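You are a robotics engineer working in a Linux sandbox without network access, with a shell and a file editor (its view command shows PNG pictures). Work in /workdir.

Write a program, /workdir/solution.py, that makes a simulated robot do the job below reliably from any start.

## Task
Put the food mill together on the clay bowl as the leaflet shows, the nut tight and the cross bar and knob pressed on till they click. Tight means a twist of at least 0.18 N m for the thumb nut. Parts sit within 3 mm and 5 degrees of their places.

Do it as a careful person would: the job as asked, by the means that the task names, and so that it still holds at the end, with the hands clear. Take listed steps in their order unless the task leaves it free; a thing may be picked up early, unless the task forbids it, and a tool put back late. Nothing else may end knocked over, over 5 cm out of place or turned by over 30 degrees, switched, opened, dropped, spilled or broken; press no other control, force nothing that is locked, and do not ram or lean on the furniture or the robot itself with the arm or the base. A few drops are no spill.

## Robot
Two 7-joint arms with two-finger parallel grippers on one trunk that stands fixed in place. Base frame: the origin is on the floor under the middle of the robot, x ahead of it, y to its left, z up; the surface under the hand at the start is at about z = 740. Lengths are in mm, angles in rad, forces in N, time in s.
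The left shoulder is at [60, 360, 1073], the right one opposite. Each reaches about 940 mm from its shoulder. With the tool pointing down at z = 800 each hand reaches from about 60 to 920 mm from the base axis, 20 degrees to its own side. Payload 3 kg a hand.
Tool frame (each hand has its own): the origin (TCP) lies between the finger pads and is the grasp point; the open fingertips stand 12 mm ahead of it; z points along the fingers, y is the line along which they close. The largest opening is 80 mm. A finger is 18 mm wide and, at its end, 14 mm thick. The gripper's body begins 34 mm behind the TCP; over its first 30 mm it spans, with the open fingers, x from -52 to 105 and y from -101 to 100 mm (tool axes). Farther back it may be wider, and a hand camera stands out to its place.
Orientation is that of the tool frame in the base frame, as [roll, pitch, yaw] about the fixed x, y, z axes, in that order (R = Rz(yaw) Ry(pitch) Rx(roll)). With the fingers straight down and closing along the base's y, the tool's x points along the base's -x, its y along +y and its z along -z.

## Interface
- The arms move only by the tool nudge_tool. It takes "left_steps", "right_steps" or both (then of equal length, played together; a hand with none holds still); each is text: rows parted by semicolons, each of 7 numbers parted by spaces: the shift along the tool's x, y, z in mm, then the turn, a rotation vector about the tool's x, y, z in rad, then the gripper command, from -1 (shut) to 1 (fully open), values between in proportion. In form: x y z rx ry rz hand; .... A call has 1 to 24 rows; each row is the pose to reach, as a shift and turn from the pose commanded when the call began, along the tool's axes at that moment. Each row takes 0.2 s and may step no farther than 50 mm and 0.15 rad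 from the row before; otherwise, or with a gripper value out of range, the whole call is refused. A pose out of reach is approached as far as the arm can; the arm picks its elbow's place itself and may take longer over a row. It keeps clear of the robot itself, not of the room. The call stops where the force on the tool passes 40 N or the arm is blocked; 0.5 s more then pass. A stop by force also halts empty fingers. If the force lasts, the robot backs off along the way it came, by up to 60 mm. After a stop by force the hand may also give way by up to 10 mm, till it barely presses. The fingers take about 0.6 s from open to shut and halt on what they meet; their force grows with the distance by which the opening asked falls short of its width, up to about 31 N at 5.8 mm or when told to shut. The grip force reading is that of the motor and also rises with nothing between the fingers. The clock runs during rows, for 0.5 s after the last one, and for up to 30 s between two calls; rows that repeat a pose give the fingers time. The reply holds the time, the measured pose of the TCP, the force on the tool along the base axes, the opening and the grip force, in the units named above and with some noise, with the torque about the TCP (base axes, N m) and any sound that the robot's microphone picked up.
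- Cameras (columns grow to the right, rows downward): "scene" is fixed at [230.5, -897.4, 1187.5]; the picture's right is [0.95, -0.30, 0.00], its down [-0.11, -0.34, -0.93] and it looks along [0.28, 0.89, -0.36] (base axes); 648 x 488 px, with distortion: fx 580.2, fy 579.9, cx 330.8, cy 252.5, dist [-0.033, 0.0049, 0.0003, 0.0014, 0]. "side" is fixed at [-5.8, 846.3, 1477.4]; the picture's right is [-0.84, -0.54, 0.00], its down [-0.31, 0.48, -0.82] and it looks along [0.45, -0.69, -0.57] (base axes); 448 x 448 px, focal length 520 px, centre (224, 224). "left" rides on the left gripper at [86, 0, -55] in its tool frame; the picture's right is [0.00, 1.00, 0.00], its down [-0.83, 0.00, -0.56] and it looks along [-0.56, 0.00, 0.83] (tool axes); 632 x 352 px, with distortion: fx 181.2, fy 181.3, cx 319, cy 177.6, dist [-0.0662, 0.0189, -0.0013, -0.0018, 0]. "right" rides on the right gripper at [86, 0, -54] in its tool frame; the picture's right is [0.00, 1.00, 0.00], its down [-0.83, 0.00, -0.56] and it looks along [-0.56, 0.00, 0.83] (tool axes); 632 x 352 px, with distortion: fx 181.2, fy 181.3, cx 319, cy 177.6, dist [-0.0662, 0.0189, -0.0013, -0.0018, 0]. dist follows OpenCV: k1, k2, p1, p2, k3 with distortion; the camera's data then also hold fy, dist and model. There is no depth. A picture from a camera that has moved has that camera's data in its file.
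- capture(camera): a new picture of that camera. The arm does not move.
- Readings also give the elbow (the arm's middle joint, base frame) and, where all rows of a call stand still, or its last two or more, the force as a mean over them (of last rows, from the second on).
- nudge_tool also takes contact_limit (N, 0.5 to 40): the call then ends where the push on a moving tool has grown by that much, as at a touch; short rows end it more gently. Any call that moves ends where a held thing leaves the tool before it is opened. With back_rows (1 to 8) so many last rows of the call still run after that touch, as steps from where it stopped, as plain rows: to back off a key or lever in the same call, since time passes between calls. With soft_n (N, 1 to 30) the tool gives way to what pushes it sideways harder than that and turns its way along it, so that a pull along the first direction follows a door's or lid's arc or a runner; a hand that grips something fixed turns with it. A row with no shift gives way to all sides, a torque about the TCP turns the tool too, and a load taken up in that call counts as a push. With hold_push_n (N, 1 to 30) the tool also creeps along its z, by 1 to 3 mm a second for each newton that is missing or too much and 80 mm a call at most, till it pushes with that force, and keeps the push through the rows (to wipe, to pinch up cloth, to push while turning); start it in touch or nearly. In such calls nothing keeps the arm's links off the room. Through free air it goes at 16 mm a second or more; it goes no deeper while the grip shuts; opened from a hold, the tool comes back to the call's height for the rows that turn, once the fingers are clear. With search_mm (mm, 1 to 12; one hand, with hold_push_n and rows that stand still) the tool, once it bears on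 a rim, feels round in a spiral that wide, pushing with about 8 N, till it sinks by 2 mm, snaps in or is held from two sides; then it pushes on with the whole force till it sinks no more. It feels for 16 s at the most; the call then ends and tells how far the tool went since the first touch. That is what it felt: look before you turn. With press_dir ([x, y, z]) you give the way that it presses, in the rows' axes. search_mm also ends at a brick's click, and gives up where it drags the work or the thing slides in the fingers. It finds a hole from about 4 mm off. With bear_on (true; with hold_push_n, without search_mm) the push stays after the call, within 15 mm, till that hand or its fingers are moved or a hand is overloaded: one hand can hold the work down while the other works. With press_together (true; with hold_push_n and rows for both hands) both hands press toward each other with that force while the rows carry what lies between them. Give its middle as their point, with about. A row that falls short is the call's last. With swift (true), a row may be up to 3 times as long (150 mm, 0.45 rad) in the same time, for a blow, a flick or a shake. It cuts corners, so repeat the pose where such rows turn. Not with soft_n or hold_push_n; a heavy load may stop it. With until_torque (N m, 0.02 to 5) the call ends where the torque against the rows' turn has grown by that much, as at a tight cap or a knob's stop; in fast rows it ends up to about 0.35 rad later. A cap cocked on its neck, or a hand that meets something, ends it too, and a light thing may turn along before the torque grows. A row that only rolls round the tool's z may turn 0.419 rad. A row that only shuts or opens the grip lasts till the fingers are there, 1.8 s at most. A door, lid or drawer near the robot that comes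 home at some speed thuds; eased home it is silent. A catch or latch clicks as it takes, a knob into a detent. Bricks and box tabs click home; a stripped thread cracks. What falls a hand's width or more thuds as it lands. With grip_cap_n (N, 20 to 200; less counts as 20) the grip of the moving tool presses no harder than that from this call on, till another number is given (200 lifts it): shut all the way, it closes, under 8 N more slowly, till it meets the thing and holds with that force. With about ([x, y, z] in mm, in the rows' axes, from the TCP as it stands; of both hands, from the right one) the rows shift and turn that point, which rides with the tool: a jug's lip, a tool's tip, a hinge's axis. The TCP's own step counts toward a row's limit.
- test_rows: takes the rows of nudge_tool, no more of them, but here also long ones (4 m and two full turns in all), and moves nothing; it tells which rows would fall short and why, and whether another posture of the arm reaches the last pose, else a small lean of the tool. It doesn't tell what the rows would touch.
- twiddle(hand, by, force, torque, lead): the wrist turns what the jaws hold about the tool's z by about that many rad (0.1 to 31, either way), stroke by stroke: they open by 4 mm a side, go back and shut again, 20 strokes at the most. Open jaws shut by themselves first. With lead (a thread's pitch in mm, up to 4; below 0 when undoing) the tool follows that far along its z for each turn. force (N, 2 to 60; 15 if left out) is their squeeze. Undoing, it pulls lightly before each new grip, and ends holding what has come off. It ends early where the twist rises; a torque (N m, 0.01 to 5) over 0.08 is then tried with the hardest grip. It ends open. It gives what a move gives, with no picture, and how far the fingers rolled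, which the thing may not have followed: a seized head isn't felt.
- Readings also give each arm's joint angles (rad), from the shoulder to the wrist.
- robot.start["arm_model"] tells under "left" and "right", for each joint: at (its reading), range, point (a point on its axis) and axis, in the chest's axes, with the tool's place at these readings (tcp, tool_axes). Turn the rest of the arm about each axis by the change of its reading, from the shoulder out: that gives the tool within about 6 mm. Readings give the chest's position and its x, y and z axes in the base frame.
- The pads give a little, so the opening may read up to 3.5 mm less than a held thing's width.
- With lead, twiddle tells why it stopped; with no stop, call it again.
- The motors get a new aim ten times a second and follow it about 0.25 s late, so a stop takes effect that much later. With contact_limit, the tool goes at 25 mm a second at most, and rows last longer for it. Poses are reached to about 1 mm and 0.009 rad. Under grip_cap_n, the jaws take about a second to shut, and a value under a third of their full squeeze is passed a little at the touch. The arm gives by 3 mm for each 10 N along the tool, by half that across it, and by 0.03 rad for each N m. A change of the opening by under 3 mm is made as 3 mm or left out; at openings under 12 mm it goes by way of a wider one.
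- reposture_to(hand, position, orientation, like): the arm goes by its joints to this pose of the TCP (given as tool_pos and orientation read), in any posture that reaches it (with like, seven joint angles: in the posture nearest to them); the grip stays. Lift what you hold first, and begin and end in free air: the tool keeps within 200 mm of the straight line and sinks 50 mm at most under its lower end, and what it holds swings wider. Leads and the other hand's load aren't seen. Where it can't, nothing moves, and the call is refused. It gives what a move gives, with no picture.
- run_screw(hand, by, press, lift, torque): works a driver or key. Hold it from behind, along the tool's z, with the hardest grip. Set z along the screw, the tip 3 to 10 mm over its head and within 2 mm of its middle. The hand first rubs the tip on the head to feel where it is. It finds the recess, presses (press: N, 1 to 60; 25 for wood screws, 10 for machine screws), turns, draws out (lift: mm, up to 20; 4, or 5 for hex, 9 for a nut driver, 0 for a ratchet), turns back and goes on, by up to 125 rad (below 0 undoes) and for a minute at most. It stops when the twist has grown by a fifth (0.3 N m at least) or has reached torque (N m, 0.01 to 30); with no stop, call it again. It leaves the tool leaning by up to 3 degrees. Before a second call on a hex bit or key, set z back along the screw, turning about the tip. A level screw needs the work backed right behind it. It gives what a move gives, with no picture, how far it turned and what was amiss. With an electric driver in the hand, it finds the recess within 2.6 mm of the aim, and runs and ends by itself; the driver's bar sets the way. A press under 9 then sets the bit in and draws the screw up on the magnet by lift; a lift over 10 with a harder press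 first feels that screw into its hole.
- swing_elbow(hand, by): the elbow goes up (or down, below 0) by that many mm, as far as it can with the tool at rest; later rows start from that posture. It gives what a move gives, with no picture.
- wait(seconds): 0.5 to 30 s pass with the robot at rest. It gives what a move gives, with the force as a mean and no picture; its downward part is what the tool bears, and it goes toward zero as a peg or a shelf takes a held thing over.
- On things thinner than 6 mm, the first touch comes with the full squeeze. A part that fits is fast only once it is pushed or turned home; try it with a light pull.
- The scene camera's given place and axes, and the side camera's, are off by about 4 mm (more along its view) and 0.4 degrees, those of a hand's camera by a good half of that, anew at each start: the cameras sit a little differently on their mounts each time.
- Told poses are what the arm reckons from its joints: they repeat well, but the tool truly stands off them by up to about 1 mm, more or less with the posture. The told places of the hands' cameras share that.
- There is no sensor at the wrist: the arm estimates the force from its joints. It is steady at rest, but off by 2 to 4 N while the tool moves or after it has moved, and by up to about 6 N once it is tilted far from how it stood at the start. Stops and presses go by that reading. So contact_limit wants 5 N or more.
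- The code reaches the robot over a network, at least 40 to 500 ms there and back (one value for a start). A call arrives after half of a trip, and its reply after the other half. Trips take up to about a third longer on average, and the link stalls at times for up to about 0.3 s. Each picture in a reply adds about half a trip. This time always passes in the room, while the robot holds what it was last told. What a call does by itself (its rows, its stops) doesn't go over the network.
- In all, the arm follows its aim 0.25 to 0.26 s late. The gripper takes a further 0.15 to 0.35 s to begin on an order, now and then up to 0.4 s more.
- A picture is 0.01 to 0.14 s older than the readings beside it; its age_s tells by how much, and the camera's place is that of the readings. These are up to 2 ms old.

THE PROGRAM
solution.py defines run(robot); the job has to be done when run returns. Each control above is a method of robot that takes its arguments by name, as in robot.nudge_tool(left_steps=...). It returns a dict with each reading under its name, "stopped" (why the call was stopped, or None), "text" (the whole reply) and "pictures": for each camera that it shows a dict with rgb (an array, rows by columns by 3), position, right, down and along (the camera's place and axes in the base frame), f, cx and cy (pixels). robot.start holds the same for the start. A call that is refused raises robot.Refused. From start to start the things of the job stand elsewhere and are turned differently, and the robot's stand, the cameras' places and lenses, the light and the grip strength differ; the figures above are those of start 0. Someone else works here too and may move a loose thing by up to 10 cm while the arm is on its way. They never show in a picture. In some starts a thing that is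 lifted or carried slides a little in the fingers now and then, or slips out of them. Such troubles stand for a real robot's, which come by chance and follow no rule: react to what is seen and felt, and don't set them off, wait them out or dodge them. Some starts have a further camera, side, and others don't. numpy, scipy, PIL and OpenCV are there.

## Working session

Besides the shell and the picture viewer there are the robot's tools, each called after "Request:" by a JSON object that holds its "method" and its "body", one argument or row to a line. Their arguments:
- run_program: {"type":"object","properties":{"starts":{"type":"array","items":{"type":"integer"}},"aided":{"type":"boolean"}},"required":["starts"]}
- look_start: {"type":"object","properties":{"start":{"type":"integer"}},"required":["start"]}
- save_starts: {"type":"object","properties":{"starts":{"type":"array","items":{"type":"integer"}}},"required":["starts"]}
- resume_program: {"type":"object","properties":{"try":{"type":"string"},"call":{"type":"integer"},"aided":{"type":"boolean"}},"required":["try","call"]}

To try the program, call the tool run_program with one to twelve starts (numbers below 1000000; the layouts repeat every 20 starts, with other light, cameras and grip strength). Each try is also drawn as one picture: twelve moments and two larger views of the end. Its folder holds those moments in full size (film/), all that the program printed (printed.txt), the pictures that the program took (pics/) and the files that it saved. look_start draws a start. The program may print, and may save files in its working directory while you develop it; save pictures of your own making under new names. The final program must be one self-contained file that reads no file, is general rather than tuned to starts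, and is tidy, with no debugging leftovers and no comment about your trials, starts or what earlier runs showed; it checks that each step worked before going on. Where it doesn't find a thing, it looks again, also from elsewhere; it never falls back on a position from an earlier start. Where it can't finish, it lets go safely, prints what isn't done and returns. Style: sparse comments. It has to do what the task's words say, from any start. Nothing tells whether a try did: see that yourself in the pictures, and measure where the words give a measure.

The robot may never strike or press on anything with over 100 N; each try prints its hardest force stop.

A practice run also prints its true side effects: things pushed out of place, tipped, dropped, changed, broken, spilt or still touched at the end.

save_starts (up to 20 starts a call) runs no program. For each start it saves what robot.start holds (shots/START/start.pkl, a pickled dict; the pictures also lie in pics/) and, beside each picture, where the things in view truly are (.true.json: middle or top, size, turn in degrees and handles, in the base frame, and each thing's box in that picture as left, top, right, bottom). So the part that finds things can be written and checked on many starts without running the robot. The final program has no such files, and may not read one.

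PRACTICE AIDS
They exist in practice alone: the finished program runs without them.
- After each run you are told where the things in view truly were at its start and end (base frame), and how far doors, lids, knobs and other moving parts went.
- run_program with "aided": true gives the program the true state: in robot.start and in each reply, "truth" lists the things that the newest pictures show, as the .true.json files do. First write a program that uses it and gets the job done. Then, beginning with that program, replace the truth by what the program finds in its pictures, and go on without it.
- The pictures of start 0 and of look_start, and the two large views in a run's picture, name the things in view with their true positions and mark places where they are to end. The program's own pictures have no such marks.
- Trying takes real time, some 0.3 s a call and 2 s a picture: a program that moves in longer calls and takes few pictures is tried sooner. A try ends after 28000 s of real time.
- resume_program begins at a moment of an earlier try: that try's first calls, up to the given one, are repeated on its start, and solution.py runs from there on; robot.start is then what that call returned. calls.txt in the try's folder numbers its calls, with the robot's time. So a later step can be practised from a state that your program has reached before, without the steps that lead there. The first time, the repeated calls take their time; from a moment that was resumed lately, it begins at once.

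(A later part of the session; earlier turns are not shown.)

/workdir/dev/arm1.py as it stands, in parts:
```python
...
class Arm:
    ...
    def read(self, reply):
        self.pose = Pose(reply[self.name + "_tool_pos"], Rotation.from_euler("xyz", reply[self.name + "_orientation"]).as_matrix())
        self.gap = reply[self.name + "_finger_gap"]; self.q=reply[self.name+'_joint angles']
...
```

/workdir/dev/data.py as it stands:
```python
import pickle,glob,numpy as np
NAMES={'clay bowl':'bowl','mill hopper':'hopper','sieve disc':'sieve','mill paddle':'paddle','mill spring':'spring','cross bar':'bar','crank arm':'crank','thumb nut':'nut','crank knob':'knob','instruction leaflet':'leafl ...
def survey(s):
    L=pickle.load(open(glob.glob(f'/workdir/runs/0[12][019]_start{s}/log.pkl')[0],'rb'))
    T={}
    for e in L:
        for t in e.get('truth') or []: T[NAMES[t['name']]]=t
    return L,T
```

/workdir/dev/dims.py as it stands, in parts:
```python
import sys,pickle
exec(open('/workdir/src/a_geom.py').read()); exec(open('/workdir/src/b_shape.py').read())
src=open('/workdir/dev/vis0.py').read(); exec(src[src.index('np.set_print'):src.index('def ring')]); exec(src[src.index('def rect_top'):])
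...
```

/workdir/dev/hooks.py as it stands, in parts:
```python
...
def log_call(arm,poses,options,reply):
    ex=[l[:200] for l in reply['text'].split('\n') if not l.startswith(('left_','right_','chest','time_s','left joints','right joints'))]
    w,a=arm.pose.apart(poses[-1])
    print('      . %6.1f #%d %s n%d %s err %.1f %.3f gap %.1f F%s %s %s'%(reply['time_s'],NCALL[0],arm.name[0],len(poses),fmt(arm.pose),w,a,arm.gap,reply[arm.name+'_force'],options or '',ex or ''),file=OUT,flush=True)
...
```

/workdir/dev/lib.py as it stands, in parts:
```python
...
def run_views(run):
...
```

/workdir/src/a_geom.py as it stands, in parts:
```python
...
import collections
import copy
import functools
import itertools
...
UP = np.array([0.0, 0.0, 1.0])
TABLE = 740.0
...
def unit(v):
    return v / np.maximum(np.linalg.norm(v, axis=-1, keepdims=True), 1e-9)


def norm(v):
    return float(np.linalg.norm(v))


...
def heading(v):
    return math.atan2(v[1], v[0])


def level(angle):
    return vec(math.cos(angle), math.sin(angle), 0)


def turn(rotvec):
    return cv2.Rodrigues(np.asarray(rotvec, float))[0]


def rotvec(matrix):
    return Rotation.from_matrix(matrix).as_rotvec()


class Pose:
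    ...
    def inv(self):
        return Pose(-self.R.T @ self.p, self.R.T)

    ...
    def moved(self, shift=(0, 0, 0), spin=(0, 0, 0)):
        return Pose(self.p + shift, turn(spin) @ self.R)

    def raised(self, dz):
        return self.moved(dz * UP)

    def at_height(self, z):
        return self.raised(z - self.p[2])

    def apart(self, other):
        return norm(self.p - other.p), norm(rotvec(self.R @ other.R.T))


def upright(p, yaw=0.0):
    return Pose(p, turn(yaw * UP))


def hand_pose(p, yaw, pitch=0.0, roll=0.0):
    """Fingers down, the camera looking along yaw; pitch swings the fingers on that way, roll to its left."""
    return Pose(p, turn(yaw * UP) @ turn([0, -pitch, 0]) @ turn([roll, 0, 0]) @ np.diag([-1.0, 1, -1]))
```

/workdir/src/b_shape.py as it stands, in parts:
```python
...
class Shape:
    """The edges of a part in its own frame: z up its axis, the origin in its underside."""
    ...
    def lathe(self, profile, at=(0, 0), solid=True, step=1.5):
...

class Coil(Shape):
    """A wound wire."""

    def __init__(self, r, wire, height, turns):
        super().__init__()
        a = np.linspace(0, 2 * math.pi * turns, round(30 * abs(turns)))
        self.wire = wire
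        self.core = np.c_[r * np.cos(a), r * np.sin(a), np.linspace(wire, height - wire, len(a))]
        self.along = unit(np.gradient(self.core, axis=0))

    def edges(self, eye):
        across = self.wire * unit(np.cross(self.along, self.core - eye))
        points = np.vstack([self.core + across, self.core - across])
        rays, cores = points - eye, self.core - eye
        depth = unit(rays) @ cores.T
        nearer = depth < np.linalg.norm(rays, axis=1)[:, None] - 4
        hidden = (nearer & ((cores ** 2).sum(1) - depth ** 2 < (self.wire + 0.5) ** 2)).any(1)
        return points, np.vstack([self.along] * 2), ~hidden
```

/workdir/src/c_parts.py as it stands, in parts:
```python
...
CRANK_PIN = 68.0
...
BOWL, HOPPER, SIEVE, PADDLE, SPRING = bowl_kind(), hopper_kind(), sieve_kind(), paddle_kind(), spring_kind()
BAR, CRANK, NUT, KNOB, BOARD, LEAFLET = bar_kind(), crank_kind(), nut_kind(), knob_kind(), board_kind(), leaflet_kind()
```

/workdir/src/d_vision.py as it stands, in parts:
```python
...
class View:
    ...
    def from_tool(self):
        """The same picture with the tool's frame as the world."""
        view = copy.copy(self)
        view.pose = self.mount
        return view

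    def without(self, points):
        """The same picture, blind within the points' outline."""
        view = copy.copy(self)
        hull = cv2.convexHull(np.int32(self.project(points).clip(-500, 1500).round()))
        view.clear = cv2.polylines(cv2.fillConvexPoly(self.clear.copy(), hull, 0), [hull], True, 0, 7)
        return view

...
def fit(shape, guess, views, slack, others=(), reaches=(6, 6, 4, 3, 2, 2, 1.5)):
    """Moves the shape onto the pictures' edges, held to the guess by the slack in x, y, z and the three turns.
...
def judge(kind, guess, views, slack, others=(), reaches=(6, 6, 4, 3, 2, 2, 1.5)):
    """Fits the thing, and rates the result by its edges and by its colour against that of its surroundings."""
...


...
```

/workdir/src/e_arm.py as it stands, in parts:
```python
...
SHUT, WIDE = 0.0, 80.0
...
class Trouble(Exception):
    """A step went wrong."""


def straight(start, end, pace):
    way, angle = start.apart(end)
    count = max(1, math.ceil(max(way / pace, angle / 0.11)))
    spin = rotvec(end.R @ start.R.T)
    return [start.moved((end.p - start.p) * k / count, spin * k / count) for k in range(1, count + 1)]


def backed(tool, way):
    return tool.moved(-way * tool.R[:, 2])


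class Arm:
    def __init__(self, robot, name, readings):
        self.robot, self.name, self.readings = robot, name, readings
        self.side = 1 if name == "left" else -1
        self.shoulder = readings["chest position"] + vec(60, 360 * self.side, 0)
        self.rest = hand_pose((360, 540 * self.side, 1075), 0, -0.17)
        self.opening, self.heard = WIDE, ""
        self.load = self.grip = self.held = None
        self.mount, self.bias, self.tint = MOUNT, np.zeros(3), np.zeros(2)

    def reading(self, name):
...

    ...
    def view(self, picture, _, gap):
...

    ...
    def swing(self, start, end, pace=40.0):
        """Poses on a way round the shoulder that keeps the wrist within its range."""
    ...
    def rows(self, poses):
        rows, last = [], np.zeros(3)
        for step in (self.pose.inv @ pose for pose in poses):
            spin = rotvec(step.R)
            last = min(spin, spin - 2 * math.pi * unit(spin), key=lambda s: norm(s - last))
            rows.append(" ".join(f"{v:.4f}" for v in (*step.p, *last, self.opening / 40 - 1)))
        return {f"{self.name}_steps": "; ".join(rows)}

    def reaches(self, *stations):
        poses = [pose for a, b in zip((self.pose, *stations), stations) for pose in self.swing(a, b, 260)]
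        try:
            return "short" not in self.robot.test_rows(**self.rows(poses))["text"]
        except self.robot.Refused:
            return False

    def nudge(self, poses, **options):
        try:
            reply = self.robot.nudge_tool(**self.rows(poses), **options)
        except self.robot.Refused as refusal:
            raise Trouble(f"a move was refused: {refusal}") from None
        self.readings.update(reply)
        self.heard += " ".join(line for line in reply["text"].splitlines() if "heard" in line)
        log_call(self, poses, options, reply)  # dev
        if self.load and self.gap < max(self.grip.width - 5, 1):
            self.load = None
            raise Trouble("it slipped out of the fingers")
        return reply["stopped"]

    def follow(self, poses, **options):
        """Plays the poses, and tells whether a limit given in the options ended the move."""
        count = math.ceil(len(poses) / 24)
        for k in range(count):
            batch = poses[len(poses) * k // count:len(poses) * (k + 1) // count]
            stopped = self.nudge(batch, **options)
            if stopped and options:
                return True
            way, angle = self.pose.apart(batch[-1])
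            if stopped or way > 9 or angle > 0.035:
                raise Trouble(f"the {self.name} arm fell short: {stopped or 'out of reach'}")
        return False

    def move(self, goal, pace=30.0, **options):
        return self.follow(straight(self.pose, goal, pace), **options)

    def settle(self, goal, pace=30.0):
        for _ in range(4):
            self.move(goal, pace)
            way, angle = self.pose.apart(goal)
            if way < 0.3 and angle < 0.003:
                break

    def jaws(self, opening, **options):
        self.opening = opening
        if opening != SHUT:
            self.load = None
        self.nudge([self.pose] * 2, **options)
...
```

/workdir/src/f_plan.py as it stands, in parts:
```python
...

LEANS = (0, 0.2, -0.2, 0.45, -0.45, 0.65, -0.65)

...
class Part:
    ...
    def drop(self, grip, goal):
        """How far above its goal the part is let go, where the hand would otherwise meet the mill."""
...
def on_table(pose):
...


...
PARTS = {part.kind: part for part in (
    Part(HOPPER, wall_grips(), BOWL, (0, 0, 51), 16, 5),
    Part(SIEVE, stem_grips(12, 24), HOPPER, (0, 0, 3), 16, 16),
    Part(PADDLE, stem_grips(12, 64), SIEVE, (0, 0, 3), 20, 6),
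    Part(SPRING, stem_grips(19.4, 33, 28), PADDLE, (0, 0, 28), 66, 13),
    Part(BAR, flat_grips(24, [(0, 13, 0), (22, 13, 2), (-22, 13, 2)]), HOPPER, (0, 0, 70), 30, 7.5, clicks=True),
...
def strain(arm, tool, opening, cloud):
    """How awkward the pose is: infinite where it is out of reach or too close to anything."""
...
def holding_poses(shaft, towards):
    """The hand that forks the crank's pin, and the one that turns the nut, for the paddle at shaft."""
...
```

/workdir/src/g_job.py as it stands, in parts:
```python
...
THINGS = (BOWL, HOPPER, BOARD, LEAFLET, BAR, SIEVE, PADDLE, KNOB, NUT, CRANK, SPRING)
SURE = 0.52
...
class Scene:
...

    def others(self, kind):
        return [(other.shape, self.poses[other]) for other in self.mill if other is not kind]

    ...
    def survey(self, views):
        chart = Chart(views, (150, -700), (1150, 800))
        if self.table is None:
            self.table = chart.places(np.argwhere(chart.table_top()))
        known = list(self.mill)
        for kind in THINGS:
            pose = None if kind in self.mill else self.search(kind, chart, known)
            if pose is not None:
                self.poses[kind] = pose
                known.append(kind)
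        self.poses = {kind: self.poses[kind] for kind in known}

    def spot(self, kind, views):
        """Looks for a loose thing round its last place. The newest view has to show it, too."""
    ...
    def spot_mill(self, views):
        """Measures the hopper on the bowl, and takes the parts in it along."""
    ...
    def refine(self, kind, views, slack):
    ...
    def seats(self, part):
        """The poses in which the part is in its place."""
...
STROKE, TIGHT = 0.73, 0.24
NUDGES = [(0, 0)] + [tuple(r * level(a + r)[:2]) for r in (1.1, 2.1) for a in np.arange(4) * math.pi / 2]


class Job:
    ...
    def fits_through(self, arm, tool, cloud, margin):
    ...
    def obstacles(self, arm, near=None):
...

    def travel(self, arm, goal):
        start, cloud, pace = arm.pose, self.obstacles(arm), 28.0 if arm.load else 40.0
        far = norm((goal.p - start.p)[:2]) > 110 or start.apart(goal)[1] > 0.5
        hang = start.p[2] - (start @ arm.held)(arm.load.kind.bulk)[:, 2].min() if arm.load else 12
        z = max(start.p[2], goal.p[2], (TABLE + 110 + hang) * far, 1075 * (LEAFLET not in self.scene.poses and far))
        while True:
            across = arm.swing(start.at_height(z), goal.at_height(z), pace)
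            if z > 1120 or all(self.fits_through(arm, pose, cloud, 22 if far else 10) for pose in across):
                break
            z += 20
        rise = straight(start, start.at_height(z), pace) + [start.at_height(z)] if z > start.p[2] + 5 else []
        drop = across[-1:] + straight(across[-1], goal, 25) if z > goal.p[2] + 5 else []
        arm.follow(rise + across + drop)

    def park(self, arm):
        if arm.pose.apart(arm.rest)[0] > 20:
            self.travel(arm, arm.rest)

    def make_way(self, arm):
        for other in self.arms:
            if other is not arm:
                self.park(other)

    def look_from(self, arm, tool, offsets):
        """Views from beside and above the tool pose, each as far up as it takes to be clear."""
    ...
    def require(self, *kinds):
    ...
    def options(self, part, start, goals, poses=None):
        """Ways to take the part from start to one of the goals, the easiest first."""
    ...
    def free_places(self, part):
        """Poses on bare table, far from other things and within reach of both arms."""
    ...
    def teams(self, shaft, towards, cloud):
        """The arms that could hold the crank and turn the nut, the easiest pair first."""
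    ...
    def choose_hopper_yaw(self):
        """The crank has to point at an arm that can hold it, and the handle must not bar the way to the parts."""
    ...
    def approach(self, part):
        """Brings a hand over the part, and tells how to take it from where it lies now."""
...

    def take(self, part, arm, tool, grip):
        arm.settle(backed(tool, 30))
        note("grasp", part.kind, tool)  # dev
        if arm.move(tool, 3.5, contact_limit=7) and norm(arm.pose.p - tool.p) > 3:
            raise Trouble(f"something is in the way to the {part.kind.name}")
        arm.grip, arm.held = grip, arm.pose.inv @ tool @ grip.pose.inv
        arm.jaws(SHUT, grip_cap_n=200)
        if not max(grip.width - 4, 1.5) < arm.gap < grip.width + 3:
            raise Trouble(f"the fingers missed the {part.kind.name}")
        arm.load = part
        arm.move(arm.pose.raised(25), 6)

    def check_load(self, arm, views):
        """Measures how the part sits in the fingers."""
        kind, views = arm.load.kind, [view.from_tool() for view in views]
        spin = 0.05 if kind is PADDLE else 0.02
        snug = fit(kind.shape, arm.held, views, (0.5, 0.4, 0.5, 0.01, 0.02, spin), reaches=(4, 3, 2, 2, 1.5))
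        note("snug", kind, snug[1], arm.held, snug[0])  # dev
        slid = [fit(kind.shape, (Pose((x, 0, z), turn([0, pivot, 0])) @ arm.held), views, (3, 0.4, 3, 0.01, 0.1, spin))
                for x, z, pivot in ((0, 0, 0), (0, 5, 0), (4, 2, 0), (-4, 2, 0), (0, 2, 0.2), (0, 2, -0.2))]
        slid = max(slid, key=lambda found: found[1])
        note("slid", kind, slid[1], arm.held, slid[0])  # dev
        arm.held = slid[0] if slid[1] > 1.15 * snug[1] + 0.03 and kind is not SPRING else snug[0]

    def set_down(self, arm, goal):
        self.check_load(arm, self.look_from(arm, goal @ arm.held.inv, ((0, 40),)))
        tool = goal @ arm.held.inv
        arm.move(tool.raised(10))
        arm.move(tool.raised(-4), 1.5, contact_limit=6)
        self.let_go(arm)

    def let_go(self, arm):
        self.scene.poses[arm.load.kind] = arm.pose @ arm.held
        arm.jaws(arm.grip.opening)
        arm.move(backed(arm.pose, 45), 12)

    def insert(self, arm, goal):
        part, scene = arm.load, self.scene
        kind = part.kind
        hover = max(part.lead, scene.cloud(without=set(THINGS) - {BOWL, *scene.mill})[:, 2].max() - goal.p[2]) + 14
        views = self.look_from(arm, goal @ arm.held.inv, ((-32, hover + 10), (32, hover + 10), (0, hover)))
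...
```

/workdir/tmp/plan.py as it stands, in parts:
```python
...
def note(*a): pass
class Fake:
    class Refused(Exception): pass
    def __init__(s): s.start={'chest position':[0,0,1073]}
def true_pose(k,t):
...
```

View /workdir/tmp/a.png

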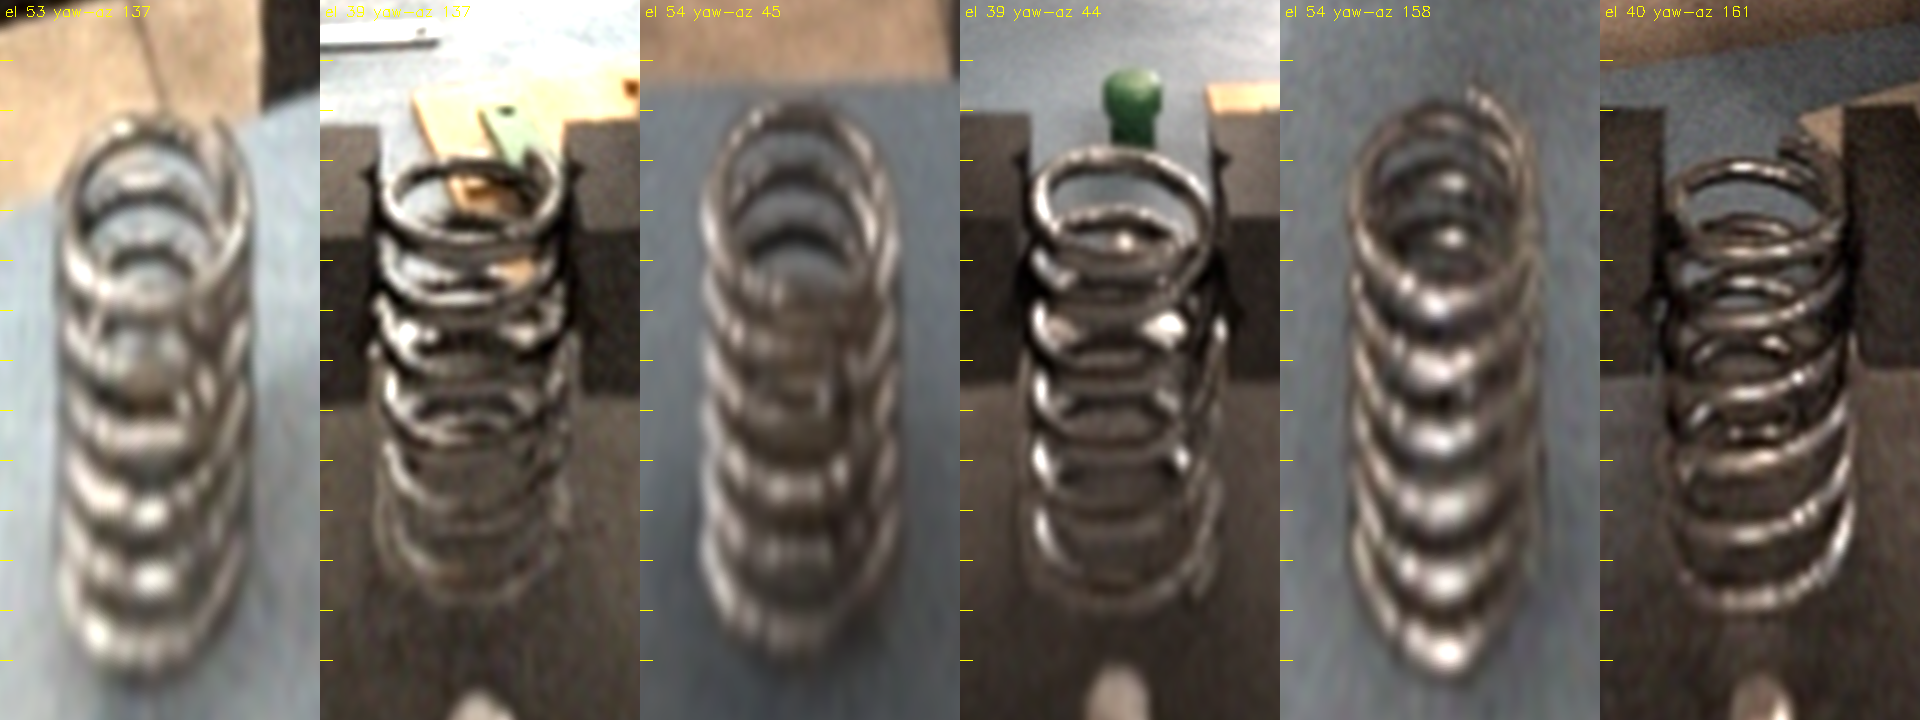

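```bash
cd /workdir && cat > tmp/a.py <<'E'
exec(open('dev/lib.py').read())
D=[]
for run,ns in (('023_start16',(138,140,142)),('023_start8',(143,145,147)),('023_start12',(140,142,144))):
    P={e['n']:e for e in run_views(run)}
    D.append(([P[n]['v'] for n in ns],P[ns[0]]['T']['spring']))
shapes={'old':(SPRING.shape,1),'sil':(Shape().lathe([(9.4,1),(9.4,34)],step=.5),1),'sil2':(Shape().lathe([(9.2,1),(9.2,34)],step=.5),1),'coil':(Coil(8.6,1.1,35,5),6),'coil2':(Coil(8.4,1.1,36,5),6)}
for name,(sh,n) in shapes.items():
    for V,t in D:
        out=[]; t0=time.process_time()
        for off in ((0,0),(3,0),(-3,0),(0,3),(0,-3)):
            f=[fit(sh,upright((*(np.array(t['centre'][:2])+off),740),y),V,(3,3,.1,.003,.003,.3)) for y in np.arange(n)*2*np.pi/n]
            p,s=max(f,key=lambda x:x[1]); out.append('%.2f %4.1f %4.1f|'%(s,*(p.p[:2]-t['centre'][:2])))
        print(name,*out,'%.1fs'%(time.process_time()-t0))
E
python3 tmp/a.py
```

```text
old 0.50 -0.6  0.2| 0.50 -0.6  0.1| 0.50 -0.7  0.2| 0.50 -0.7  0.2| 0.50 -0.6  0.1| 0.1s
old 0.55  0.9 -0.0| 0.56  0.9 -0.0| 0.55  0.8 -0.0| 0.53  0.7  0.1| 0.56  0.9 -0.0| 0.1s
old 0.49  1.6  0.3| 0.48  1.7  0.4| 0.41  2.1  1.6| 0.42  2.1  1.6| 0.49  1.6  0.2| 0.1s
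sil 0.54  1.4 -1.6| 0.54  1.4 -1.6| 0.47  1.1 -1.2| 0.49 -0.5  0.3| 0.54  1.4 -1.6| 0.1s
sil 0.65  1.3 -0.0| 0.65  1.3 -0.0| 0.65  1.2  0.0| 0.65  1.3  0.0| 0.65  1.3 -0.0| 0.1s
sil 0.56  1.6  0.3| 0.56  1.6  0.3| 0.32  1.0  3.9| 0.56  1.6  0.3| 0.56  1.6  0.3| 0.1s
sil2 0.49 -0.4  0.5| 0.50 -0.3  0.5| 0.49 -0.4  0.5| 0.49 -0.4  0.5| 0.51  1.9 -1.9| 0.1s
sil2 0.58  1.4 -0.1| 0.58  1.4 -0.1| 0.58  1.4 -0.1| 0.58  1.4 -0.1| 0.58  1.4 -0.2| 0.1s
sil2 0.56  1.5  0.1| 0.57  1.6  0.1| 0.31  0.7  4.1| 0.56  1.6  0.1| 0.56  1.5  0.0| 0.1s
coil 0.45 -1.2 -0.2| 0.41  0.8 -0.9| 0.43 -2.1 -0.0| 0.45 -1.2 -0.2| 0.43 -1.0 -0.4| 0.7s
coil 0.37  0.8  0.2| 0.35  1.7  0.1| 0.34 -2.1 -1.1| 0.35  0.0  0.1| 0.34 -0.3 -0.3| 0.7s
coil 0.38  1.4  0.8| 0.38  1.8  1.4| 0.38  0.4  1.4| 0.35  1.9  2.8| 0.36  0.7 -0.9| 0.7s
coil2 0.43 -0.8 -0.3| 0.40  1.4 -0.5| 0.44 -2.5  0.1| 0.44 -0.7 -0.1| 0.43 -0.8 -0.5| 0.7s
coil2 0.36 -0.0 -0.3| 0.34  1.6  0.0| 0.35 -1.1 -0.3| 0.36  0.0 -0.2| 0.36 -0.1 -0.4| 0.7s
coil2 0.36  1.6  0.6| 0.35  1.5  0.9| 0.37  0.0  0.3| 0.33  1.6  3.1| 0.36  0.7 -0.7| 0.7s
```

```bash
cd /workdir && python3 - <<'E'
s=open('src/b_shape.py').read(); s=s[:s.index('\n\nclass Coil')]; open('src/b_shape.py','w').write(s)

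s=open('src/e_arm.py').read()
s=s.replace('''        self.opening, self.heard = WIDE, ""
''','''        self.aim, self.opening, self.heard = self.pose, WIDE, ""
''')
s=s.replace("for step in (self.pose.inv @ pose for pose in poses):","for step in (self.aim.inv @ pose for pose in poses):")
s=s.replace("zip((self.pose, *stations), stations)","zip((self.aim, *stations), stations)")
a=s.index('    def nudge(')
s=s[:a]+'''    def nudge(self, poses, **options):
        try:
            reply = self.robot.nudge_tool(**self.rows(poses), **options)
        except self.robot.Refused as refusal:
            raise Trouble(f"a move was refused: {refusal}") from None
        self.readings.update(reply)
        self.heard += " ".join(line for line in reply["text"].splitlines() if "heard" in line)
        line, self.aim = unit(poses[-1].p - poses[0].p), poses[-1]
        if "row's line" in reply["text"]:
            self.aim = self.aim.moved(line * (line @ (self.pose.p - self.aim.p)))
        elif reply["stopped"] or "now the measured" in reply["text"]:
            self.aim = self.pose
        log_call(self, poses, options, reply)  # dev
        if self.load and self.gap < max(self.grip.width - 5, 1):
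            self.load = None
            raise Slip(self)
        return reply["stopped"]

    def follow(self, poses, **options):
        """Plays the poses, and tells whether a limit given in the options ended the move."""
        count = math.ceil(len(poses) / 24)
        for k in range(count):
            batch = poses[len(poses) * k // count:len(poses) * (k + 1) // count]
            stopped = self.nudge(batch, **options)
            if stopped and options:
                return True
            way, angle = self.pose.apart(batch[-1])
            if stopped or way > 6 + 0.3 * options.get("contact_limit", 0) or angle > 0.035:
                self.aim = self.pose
                raise Trouble(f"the {self.name} arm fell short: {stopped or 'out of reach'}")
        return False

    def move(self, goal, pace=30.0, **options):
        return self.follow(straight(self.aim, goal, pace), **options)

    def touch(self, goal, pace, limit):
        """Goes to the goal unless it meets something, and tells how far short of it the tool ends."""
        poses = straight(self.aim, goal, pace)
        poses = [goal.moved(way * unit(self.aim.p - goal.p)) for way in (norm(pose.p - goal.p) for pose in poses)]
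        self.follow(poses, contact_limit=limit)
        return norm(self.pose.p - goal.p)

    def trust(self, share):
        """Corrects the aim by the readings; only in free air."""
        self.aim = self.aim.moved(share * (self.pose.p - self.aim.p), share * rotvec(self.pose.R @ self.aim.R.T))

    def settle(self, goal, pace=30.0):
        """The arm leaves out very small steps, so each correction comes by way of a larger one."""
        for _ in range(3):
            self.follow(straight(self.aim, goal.moved(3 * UP, 0.024 * UP), pace) + [goal])
            miss, angle = self.pose.p - goal.p, self.pose.apart(goal)[1]
            self.trust(0.75)
            if norm(miss * (1, 1, 0.4)) < 0.5 and angle < 0.004:
                break

    def jaws(self, opening, **options):
        self.opening = opening
        if opening != SHUT:
            self.load = None
        self.nudge([self.aim] * 2, **options)

    def roll(self, angle, **options):
        count = math.ceil(abs(angle) / 0.4)
        return self.nudge([self.aim @ upright((0, 0, 0), angle * (k + 1) / count) for k in range(count)], **options)

    def roll_to(self, goal):
        """Goes to a pose that lies close by but for a roll."""
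        angle = (self.aim.inv @ goal).yaw
        count = math.ceil(abs(angle) / 0.4 + 1e-6)
        self.follow([goal @ upright((0, 0, 0), angle * (k / count - 1)) for k in range(count + 1)])
'''
s=s.replace('''    def touch(self, goal, pace, limit):
        """Goes to the goal unless it meets something, and tells how far short of it the tool ends."""
        poses = straight(self.aim, goal, pace)
        poses = [goal.moved(way * unit(self.aim.p - goal.p)) for way in (norm(pose.p - goal.p) for pose in poses)]
        self.follow(poses, contact_limit=limit)
        return norm(self.pose.p - goal.p)
''','''    def feel(self, goal, way, pace, limit):
        """Goes onto the goal along that direction unless it meets something. Tells how far short it ends."""
        start = goal.moved(way * (way @ (self.aim.p - goal.p)))
        self.follow(straight(start, goal, pace), contact_limit=limit)
        return float(way @ (goal.p - self.pose.p))
''')
s=s.replace('''    """A step went wrong."""
''','''    """A step went wrong."""


class Slip(Trouble):
    def __init__(self, arm):
        super().__init__("it slipped out of the fingers")
        self.arm = arm
''')
open('src/e_arm.py','w').write(s)

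s=open('src/g_job.py').read()
s=s.replace('''        if pose is not None:
            self.poses[kind] = pose
        return pose is not None and judge(kind, pose, views[-1:], np.zeros(6), reaches=(2,))[0] > 0.7 * SURE
''','''        if pose is None:
            return False
        if kind is SPRING:
            pose = fit(kind.shape, pose, views, (3, 3, 0.1, 0.003, 0.003, 0.1))[0]
        self.poses[kind] = pose
        return judge(kind, pose, views[-1:], np.zeros(6), reaches=(2,))[0] > 0.7 * SURE
''')
a=s.index('    def travel('); b=s.index('    def park(')
s=s[:a]+'''    def travel(self, arm, goal):
        """Goes over whatever lies between, and carries no higher than it has to."""
        start, cloud, pace = arm.aim, self.obstacles(arm), 24.0 if arm.load else 40.0
        far = norm((goal.p - start.p)[:2]) > 110 or start.apart(goal)[1] > 0.5
        floor = min(start.p[2], goal.p[2])
        if far and arm.load:
            hang = start.p[2] - (start @ arm.held)(arm.load.kind.bulk)[:, 2].min()
            floor = max(floor, self.scene.loose_top(arm.load.kind) + 12 + hang)
        elif far:
            floor = max(floor, TABLE + 125 if LEAFLET in self.scene.poses else 1075)
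        path, needs = [start] + arm.swing(start, goal.at_height(start.p[2]), pace), []
        for pose in path:
            near = cloud[np.linalg.norm(cloud[:, :2] - pose.p[:2], axis=1) < 420]
            z = max(floor, near[:, 2].max(initial=0) + 120)
            while z > floor and self.fits_through(arm, pose.at_height(max(z - 12, floor)), near, 20 if far else 9):
                z = max(z - 12, floor)
            needs.append(min(z, 1120))
        needs[0], needs[-1] = max(needs[0], start.p[2] * (not far)), max(needs[-1], goal.p[2])
        heights = [min(max(needs[:k + 2]), max(needs[max(k - 1, 0):])) for k in range(len(path))]
        stations = [start] + [pose.at_height(z) for pose, z in zip(path, heights)] + [goal]
        arm.follow([pose for a, b in zip(stations, stations[1:]) if max(a.apart(b)) > 1e-3
                    for pose in straight(a, b, pace + 1)] or [goal])

'''+s[b:]
s=s.replace('''    def others(self, kind):''','''    def loose_top(self, carried):
        """The top of the tallest thing that someone may have moved meanwhile."""
        return self.cloud(without=(LEAFLET, carried, *self.mill))[:, 2].max(initial=TABLE + 20)

    def others(self, kind):''')
s=s.replace("NUDGES = [(0, 0)] + [tuple(r * level(a + r)[:2]) for r in (1.1, 2.1) for a in np.arange(4) * math.pi / 2]\n",
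"TAPS = [r * level(2 * math.pi * k / count) for r, count in ((0, 1), (1.2, 6), (0, 1), (2.3, 8)) for k in range(count)]\n")
a=s.index('    def take(self')
s=s[:a]+'''    def take(self, part, arm, tool, grip):
        arm.settle(backed(tool, 30))
        note("grasp", part.kind, tool)  # dev
        if arm.feel(tool, tool.R[:, 2], 3.5, 7) > 3:
            raise Trouble(f"something is in the way to the {part.kind.name}")
        arm.grip, arm.held = grip, Pose(arm.pose.inv(tool.p) * (1, 0, 1)) @ grip.pose.inv
        arm.jaws(SHUT, grip_cap_n=200)
        if not max(grip.width - 4, 1.5) < arm.gap < grip.width + 3:
            raise Trouble(f"the fingers missed the {part.kind.name}")
        arm.load = part
        arm.move(arm.aim.raised(25), 6)

    def check_load(self, arm, views):
        """Measures how the part sits in the fingers."""
        kind, views = arm.load.kind, [view.from_tool() for view in views]
        spin = 0.05 if kind is PADDLE else 0.02
        snug = fit(kind.shape, arm.held, views, (0.5, 0.4, 0.5, 0.01, 0.02, spin), reaches=(4, 3, 2, 2, 1.5))
        note("snug", kind, snug[1], arm.held, snug[0])  # dev
        slid = [fit(kind.shape, (Pose((x, 0, z), turn([0, pivot, 0])) @ arm.held), views, (3, 0.4, 3, 0.01, 0.1, spin))
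                for x, z, pivot in ((0, 0, 0), (0, 5, 0), (4, 2, 0), (-4, 2, 0), (0, 2, 0.2), (0, 2, -0.2))]
        slid = max(slid, key=lambda found: found[1])
        note("slid", kind, slid[1], arm.held, slid[0])  # dev
        if kind is not SPRING:
            arm.held = slid[0] if slid[1] > snug[1] + 0.03 else snug[0]

    def set_down(self, arm, goal):
        self.check_load(arm, self.look_from(arm, goal @ arm.held.inv, ((0, 30),)))
        tool = goal @ arm.held.inv
        arm.settle(tool.raised(10))
        arm.feel(tool.raised(-4), -UP, 1.5, 6)
        self.let_go(arm)

    def let_go(self, arm):
        self.scene.poses[arm.load.kind] = arm.pose @ arm.held
        arm.jaws(arm.grip.opening)
        arm.move(backed(arm.aim, 45), 12)

    def line_up(self, arm, goal):
        """Measures the held part and its seat, and brings the one over the other."""
        part, scene = arm.load, self.scene
        top = scene.cloud(without=set(THINGS) - {BOWL, *scene.mill})[:, 2].max()
        hover = max(part.lead, top - goal.p[2]) + 14
        views = self.look_from(arm, goal @ arm.held.inv, ((-32, hover + 10), (32, hover + 10), (0, hover)))
        self.check_load(arm, views)
        views = [view.without((view.tool @ arm.held)(part.kind.bulk)) for view in views]
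        if part.base is BOWL:
            scene.spot(BOWL, views)
        else:
            scene.spot_mill(views)
        if part.base in (PADDLE, CRANK):
            scene.refine(part.base, views, (0.7, 0.7, 0.3, 0.003, 0.003, 0.05))
        seat = min(scene.seats(part), key=lambda pose: pose.apart(goal)[1])
        tool = seat @ arm.held.inv
        note("seat", part.kind, seat, tool)  # dev
        self.travel(arm, tool.raised(hover))
        arm.settle(tool.raised(part.lead + 4), 12)
        return seat

    def lower(self, arm, seat):
        """Lowers the part, tapping round where it is blocked. Tells whether it has gone in."""
        part, tool = arm.load, seat @ arm.held.inv
        end = part.drop(arm.grip, seat) or -1.5
        for tap in TAPS:
            aim = tool.moved(tap)
            if tap is not TAPS[0]:
                arm.follow([arm.aim.raised(3), aim.at_height(arm.aim.p[2] + 3)])
            short = end + arm.feel(aim.raised(end), -UP, 1.8, 9 if part.clicks else 6)
            note("down", part.kind, tap, short)  # dev
            if short < max(part.leeway, end + 4):
                return True
        arm.move(arm.aim.at_height(tool.p[2] + part.lead + 14), 5)
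        return False

    def insert(self, arm, goal):
        part, scene = arm.load, self.scene
        for _ in range(2):
            seat = self.line_up(arm, goal)
            if self.lower(arm, seat):
                break
        else:
            raise Trouble(f"the {part.kind.name} does not go on")
        if part.kind is PADDLE:
            seat = self.centre_paddle(arm, seat)
        if part.clicks:
            self.press_home(arm)
        self.let_go(arm)
        scene.poses[part.kind] = seat

    def centre_paddle(self, arm, seat):
        """The sieve has play in the hopper, and the cross bar only fits a shaft that stands in the middle."""
        seat = Pose((*self.scene.poses[HOPPER].p[:2], seat.p[2]), seat.R)
        tool = seat @ arm.held.inv
        arm.follow([arm.aim.raised(3), tool.at_height(arm.aim.p[2] + 4)])
        arm.feel(tool.raised(-1.5), -UP, 1.8, 6)
        return seat

    def press_home(self, arm):
        for limit in (14, 18, 22, 26, 30, 0):
            if "snap" in arm.heard or "click" in arm.heard:
                return
            if limit:
                arm.feel(arm.aim.raised(-6 - 0.35 * limit), -UP, 1.2, limit)
                note("press", limit, arm.heard, arm.pose)  # dev
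        raise Trouble("it did not click")

    def confirm(self, arm, kind, tool):
        """Checks from two sides that the part sits in its place."""
        scene = self.scene
        views = self.look_from(arm, tool, ((35, 70), (-35, 70)))
        if kind is not HOPPER:
            scene.spot_mill(views)
        seat = scene.poses[kind]
        pose, support = fit(kind.shape, seat, views, (2, 2, 2, 0.03, 0.03, 0.1), scene.others(kind))
        note("confirm", kind, support, seat, pose)  # dev
        scene.poses[kind] = seat if kind is SPRING else upright((*pose.p[:2], seat.p[2]), pose.yaw)
        scene.mill = list(dict.fromkeys([BOWL, *scene.mill, kind]))

    def mount(self, part):
        for _ in range(8):
            try:
                _, arm, tool, grip, goal = self.approach(part)
                self.take(part, arm, tool, grip)
                if on_table(goal):
                    self.set_down(arm, goal)
                    continue
                arm.heard = ""
                self.insert(arm, goal)
                self.confirm(arm, part.kind, goal @ grip.pose)
                return
            except Slip as slip:
                print(f"The {part.kind.name} slipped out of the fingers.")
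                note("SLIP", part.kind, slip.arm.pose)  # dev
                self.look_for(slip.arm, part.kind)
            except Trouble as trouble:
                print(f"Trouble with the {part.kind.name}: {trouble}.")
                note("TROUBLE", str(trouble))  # dev
                self.withdraw()
        raise Trouble(f"the {part.kind.name} is not in its place")

    # ---- when things go wrong

    def look_for(self, arm, kind):
        """Looks for a thing that has fallen out of this hand."""
        scene, below = self.scene, (arm.pose @ arm.held).at_height(TABLE)
        scene.poses[kind] = below = upright(below.p, below.yaw)
        arm.opening = WIDE
        arm.move(arm.aim.raised(40), 12)
        above = hand_pose(below.p, heading(below.p - arm.shoulder), -0.17)
        if not scene.spot(kind, self.look_from(arm, above, ((-90, 190), (90, 190), (0, 150)))):
            del scene.poses[kind]

    def withdraw(self):
        """Takes both hands up and away, and puts whatever they hold on a free place."""
        for arm in self.arms:
            if arm.pose.apart(arm.rest)[0] < 20:
                continue
            with contextlib.suppress(Trouble):
                if not arm.load:
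                    arm.jaws(max(arm.opening, min(arm.gap + 14, WIDE)))
                    arm.move(backed(arm.aim, 45), 8)
                    continue
                arm.move(arm.aim.raised(arm.load.lead + 20), 8)
                self.put_aside(arm)

    def put_aside(self, arm):
        part = arm.load
        for places in self.free_places(part):
            cloud = self.scene.cloud(places[0].p, [part.kind])
            cost, goal = min(((strain(arm, goal @ arm.held.inv, arm.grip.opening, cloud), goal) for goal in places), key=by_cost)
            if cost < math.inf:
                return self.set_down(arm, goal)
        raise Trouble(f"no room to put the {part.kind.name} down")

    # ---- the nut

    def fork_crank(self):
        """One hand takes the crank's pin loosely between its fingers. Tells which, and which is left to turn."""
        scene = self.scene
        shaft, towards = scene.poses[PADDLE].p, scene.poses[HOPPER].yaw + 0.05
        fork, _ = holding_poses(shaft, scene.poses[CRANK].yaw)
        for _, holder, turner in self.teams(shaft, towards, scene.cloud(shaft)):
            self.make_way(holder)
            if holder.reaches(backed(fork, 50).raised(60), backed(fork, 50), fork):
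                break
        else:
            raise Trouble("no arm can hold the crank")
        holder.opening = 30
        self.travel(holder, backed(fork, 50))
        holder.settle(backed(fork, 30))
        if holder.feel(fork, fork.R[:, 2], 4, 8) > 4:
            raise Trouble("something is in the way to the crank's pin")
        holder.jaws(13)
        holder.move(holding_poses(shaft, towards)[0], 4)
        return holder, turner, towards

    def tighten(self):
        """Turns the nut stroke by stroke. Its twist shows in the force with which the crank bears on the fork."""
        scene = self.scene
        holder, turner, towards = self.fork_crank()
        shaft = scene.poses[PADDLE].p
        wrench = holding_poses(shaft, towards)[1]
        turner.opening = 36
        self.travel(turner, wrench.raised(60))
        turner.settle(wrench.raised(25))
        if turner.feel(wrench, -UP, 4, 8) > 3:
            raise Trouble("something is in the way to the nut")
        off_centre = (scene.poses[BOWL].p - shaft) * (1, 1, 0)
        wrench = wrench.moved(off_centre * min(1, 2 / (norm(off_centre) + 1e-6)))

        def bearing():
            return holder.reading("force") @ level(towards - math.pi / 2) * CRANK_PIN / 1000

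        squeeze, peaks = 20, [0.0]
        for stroke in range(60):
            turner.jaws(33)
            turner.roll_to(wrench.raised(-min(0.2 * stroke, 1.5)).moved(spin=STROKE * UP))
            rest, left, twists = bearing(), 2 * STROKE, [0.0]
            turner.jaws(SHUT, grip_cap_n=squeeze)
            if turner.gap < 20:
                raise Trouble("the nut is not on its stud")
            while left > 0.01 and max(twists) < TIGHT:
                step = min(left, 2 * STROKE if stroke < 18 and peaks[-1] < 0.06 else 0.3 if twists[-1] > 0.1 else STROKE)
                stopped = turner.roll(step, until_torque=0.5)
                twists.append(bearing() - rest)
                left = 0 if stopped else left - step
            peaks.append(max(twists))
            note("stroke", stroke, twists, NUT)  # dev
            if peaks[-1] >= TIGHT or min(peaks[-2:]) >= 0.21:
                break
            if min(peaks[-2:]) > 0.1:
                squeeze += 4
        else:
            raise Trouble("the nut does not get tight")
        turner.jaws(36)
        turner.move(turner.aim.raised(70), 15)
        self.park(turner)
        holder.jaws(30)
        holder.move(backed(holder.aim, 50), 12)
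        scene.poses[NUT] = scene.poses[NUT].raised(-6)
        scene.poses[CRANK] = upright(scene.poses[CRANK].p, towards - 0.05)
        self.park(holder)
        self.confirm(turner, NUT, wrench)

    def assemble(self):
        self.require(BOWL, HOPPER)
        self.choose_hopper_yaw()
        for kind, part in PARTS.items():
            self.mount(part)
            if kind is NUT:
                self.tighten()
        for arm in self.arms:
            self.park(arm)
'''
open('src/g_job.py','w').write(s)
s=open('src/a_geom.py').read()
s=s.replace("import copy\n","import contextlib\nimport copy\n")
open('src/a_geom.py','w').write(s)
s=open('src/f_plan.py').read()
s=s.replace("0.65, -0.65)","0.65, -0.65)")
open('src/f_plan.py','w').write(s)
E
sed -i "s/    def __init__(s): s.start={'chest position':\[0,0,1073\]}/    def __init__(s): s.start={'chest position':[0,0,1073],**{n+'_tool_pos':[400,0,1100] for n in ('left','right')},**{n+'_orientation':[3.14,0,3.14] for n in ('left','right')}}/" tmp/plan.py
python3 - <<'E'
exec(open('/workdir/dev/lib.py').read())
last=None
for e in run_views('023_start12'):
    t=e['T'].get('paddle')
    if t and t['centre']!=last: print(e['n'],e['cam'],e['p'],t['centre']); last=t['centre']
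    elif t and e['n']<100: print('  same',e['n'],e['cam'],e['p'])
E
python3 tmp/dbg.py 6 paddle any | tail -24 | cut -c1-170; python3 dev/build.py dev dev/hooks.py
```

```text
3 left [ 379.6  110.1 1074.4] [623.0, -77.0, 786.0]
  same 5 left [ 679.9  129.2 1074.6]
  same 7 left [ 759.9  430.1 1074. ]
  same 9 left [ 599.9  469.9 1073.7]
  same 11 left [ 360.3  539.7 1075.8]
  same 13 right [ 379.6 -109.8 1077. ]
  same 15 right [ 680.4 -129.7 1076.6]
  same 17 right [ 760.3 -429.3 1077.1]
  same 19 right [ 599.8 -471.1 1076.8]
  same 21 right [ 359.9 -538.5 1076.6]
  same 26 left [729.1 359.6 881.7]
  same 28 left [776.  307.8 881.2]
  same 30 left [751.8 334.2 842.1]
  same 39 left [594.5 130.9 905.8]
  same 41 left [659.2 130.  904.9]
  same 43 left [627.7 130.8 893.4]
  same 56 left [663.6 124.5 917.4]
  same 58 left [592.6 128.7 917.3]
  same 61 left [412.1 332.5 848.8]
  same 63 left [411.5 402.7 848. ]
  same 65 left [411.6 367.4 806.2]
  same 74 left [520.9 115.1 919.4]
  same 76 left [579.9 145.7 920.1]
  same 78 left [550.3 130.5 911.4]
  same 91 left [581.8 146.2 889.5]
  same 93 left [518.3 115.3 888.5]
98 right [ 645.5 -104.2  890.8] [650.0, -30.0, 786.0]
118 right [573.1 106.8 960.3] [573.0, 106.0, 942.0]
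120 right [530.2 155.3 960.9] [530.0, 155.0, 943.0]
122 right [551.4 131.6 951.1] [551.0, 131.0, 933.0]
135 right [528.6 156.5 932.3] [551.0, 131.0, 843.0]
left [ 0.  0. 64.] -177 -0.65 5 {'bowl': [48.0, 38.0], 'leaflet': [48.0, 63.0], 'paddle': [6.0, 10.0]}
left [ 0.  0. 64.] -162 -0.65 -9 {'bowl': [48.0, 40.0], 'leaflet': [48.0, 47.0], 'paddle': [7.0, 10.0]}
left [ 0.  0. 64.] -71 0.65 -18 {'bowl': [48.0, 25.0], 'leaflet': [48.0, 39.0], 'paddle': [7.0, 10.0]}
left [ 0.  0. 64.] -56 0.45 -16 {'bowl': [48.0, 28.0], 'leaflet': [48.0, 61.0], 'paddle': [6.0, 8.0]}
left [ 0.  0. 64.] -57 0.65 -1 {'bowl': [48.0, 22.0], 'leaflet': [48.0, 39.0], 'paddle': [6.0, 10.0]}
left [ 0.  0. 64.] -42 0.45 -7 {'bowl': [48.0, 41.0], 'leaflet': [48.0, 61.0], 'paddle': [7.0, 8.0]}
left [ 0.  0. 64.] -42 0.65 10 {'bowl': [48.0, 19.0], 'leaflet': [48.0, 38.0], 'paddle': [7.0, 10.0]}
left [ 0.  0. 64.] -27 0.45 -4 {'bowl': [48.0, 27.0], 'leaflet': [48.0, 61.0], 'paddle': [6.0, 7.0]}
left [ 0.  0. 64.] -27 0.65 15 {'bowl': [48.0, 13.0], 'leaflet': [48.0, 38.0], 'paddle': [6.0, 10.0]}
left [ 0.  0. 64.] -12 0.45 -5 {'bowl': [48.0, 8.0], 'leaflet': [48.0, 61.0], 'paddle': [7.0, 8.0]}
left [ 0.  0. 64.] -12 0.65 13 {'bowl': [48.0, -7.0], 'leaflet': [48.0, 38.0], 'paddle': [7.0, 10.0]}
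left [ 0.  0. 64.] 3 0.45 -11 {'bowl': [48.0, 2.0], 'leaflet': [48.0, 60.0], 'paddle': [6.0, 8.0]}
left [ 0.  0. 64.] 3 0.65 5 {'bowl': [48.0, -7.0], 'leaflet': [48.0, 38.0], 'paddle': [6.0, 10.0]}
left [ 0.  0. 64.] 18 0.65 -9 {'bowl': [48.0, -5.0], 'leaflet': [48.0, 38.0], 'paddle': [7.0, 10.0]}
left [ 0.  0. 64.] 138 -0.45 -7 {'bowl': [48.0, 41.0], 'leaflet': [48.0, 77.0], 'paddle': [7.0, 8.0]}
right [ 0.  0. 64.] -177 -0.65 -13 {'bowl': [48.0, 37.0], 'leaflet': [48.0, 63.0], 'paddle': [6.0, 10.0]}
right [ 0.  0. 64.] -162 -0.65 -6 {'bowl': [48.0, 28.0], 'leaflet': [48.0, 47.0], 'paddle': [7.0, 10.0]}
right [ 0.  0. 64.] -147 -0.65 -7 {'bowl': [48.0, 28.0], 'leaflet': [48.0, 39.0], 'paddle': [6.0, 10.0]}
right [ 0.  0. 64.] -132 -0.65 -14 {'bowl': [48.0, 28.0], 'leaflet': [48.0, 29.0], 'paddle': [7.0, 10.0]}
right [ 0.  0. 64.] 3 0.65 -13 {'bowl': [48.0, -7.0], 'leaflet': [48.0, 38.0], 'paddle': [6.0, 10.0]}
right [ 0.  0. 64.] 18 0.65 -6 {'bowl': [48.0, -5.0], 'leaflet': [48.0, 38.0], 'paddle': [7.0, 10.0]}
right [ 0.  0. 64.] 33 0.65 -7 {'bowl': [48.0, 19.0], 'leaflet': [48.0, 37.0], 'paddle': [6.0, 10.0]}
right [ 0.  0. 64.] 48 0.65 -14 {'bowl': [48.0, 20.0], 'leaflet': [48.0, 29.0], 'paddle': [7.0, 10.0]}
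3
1548 lines
```

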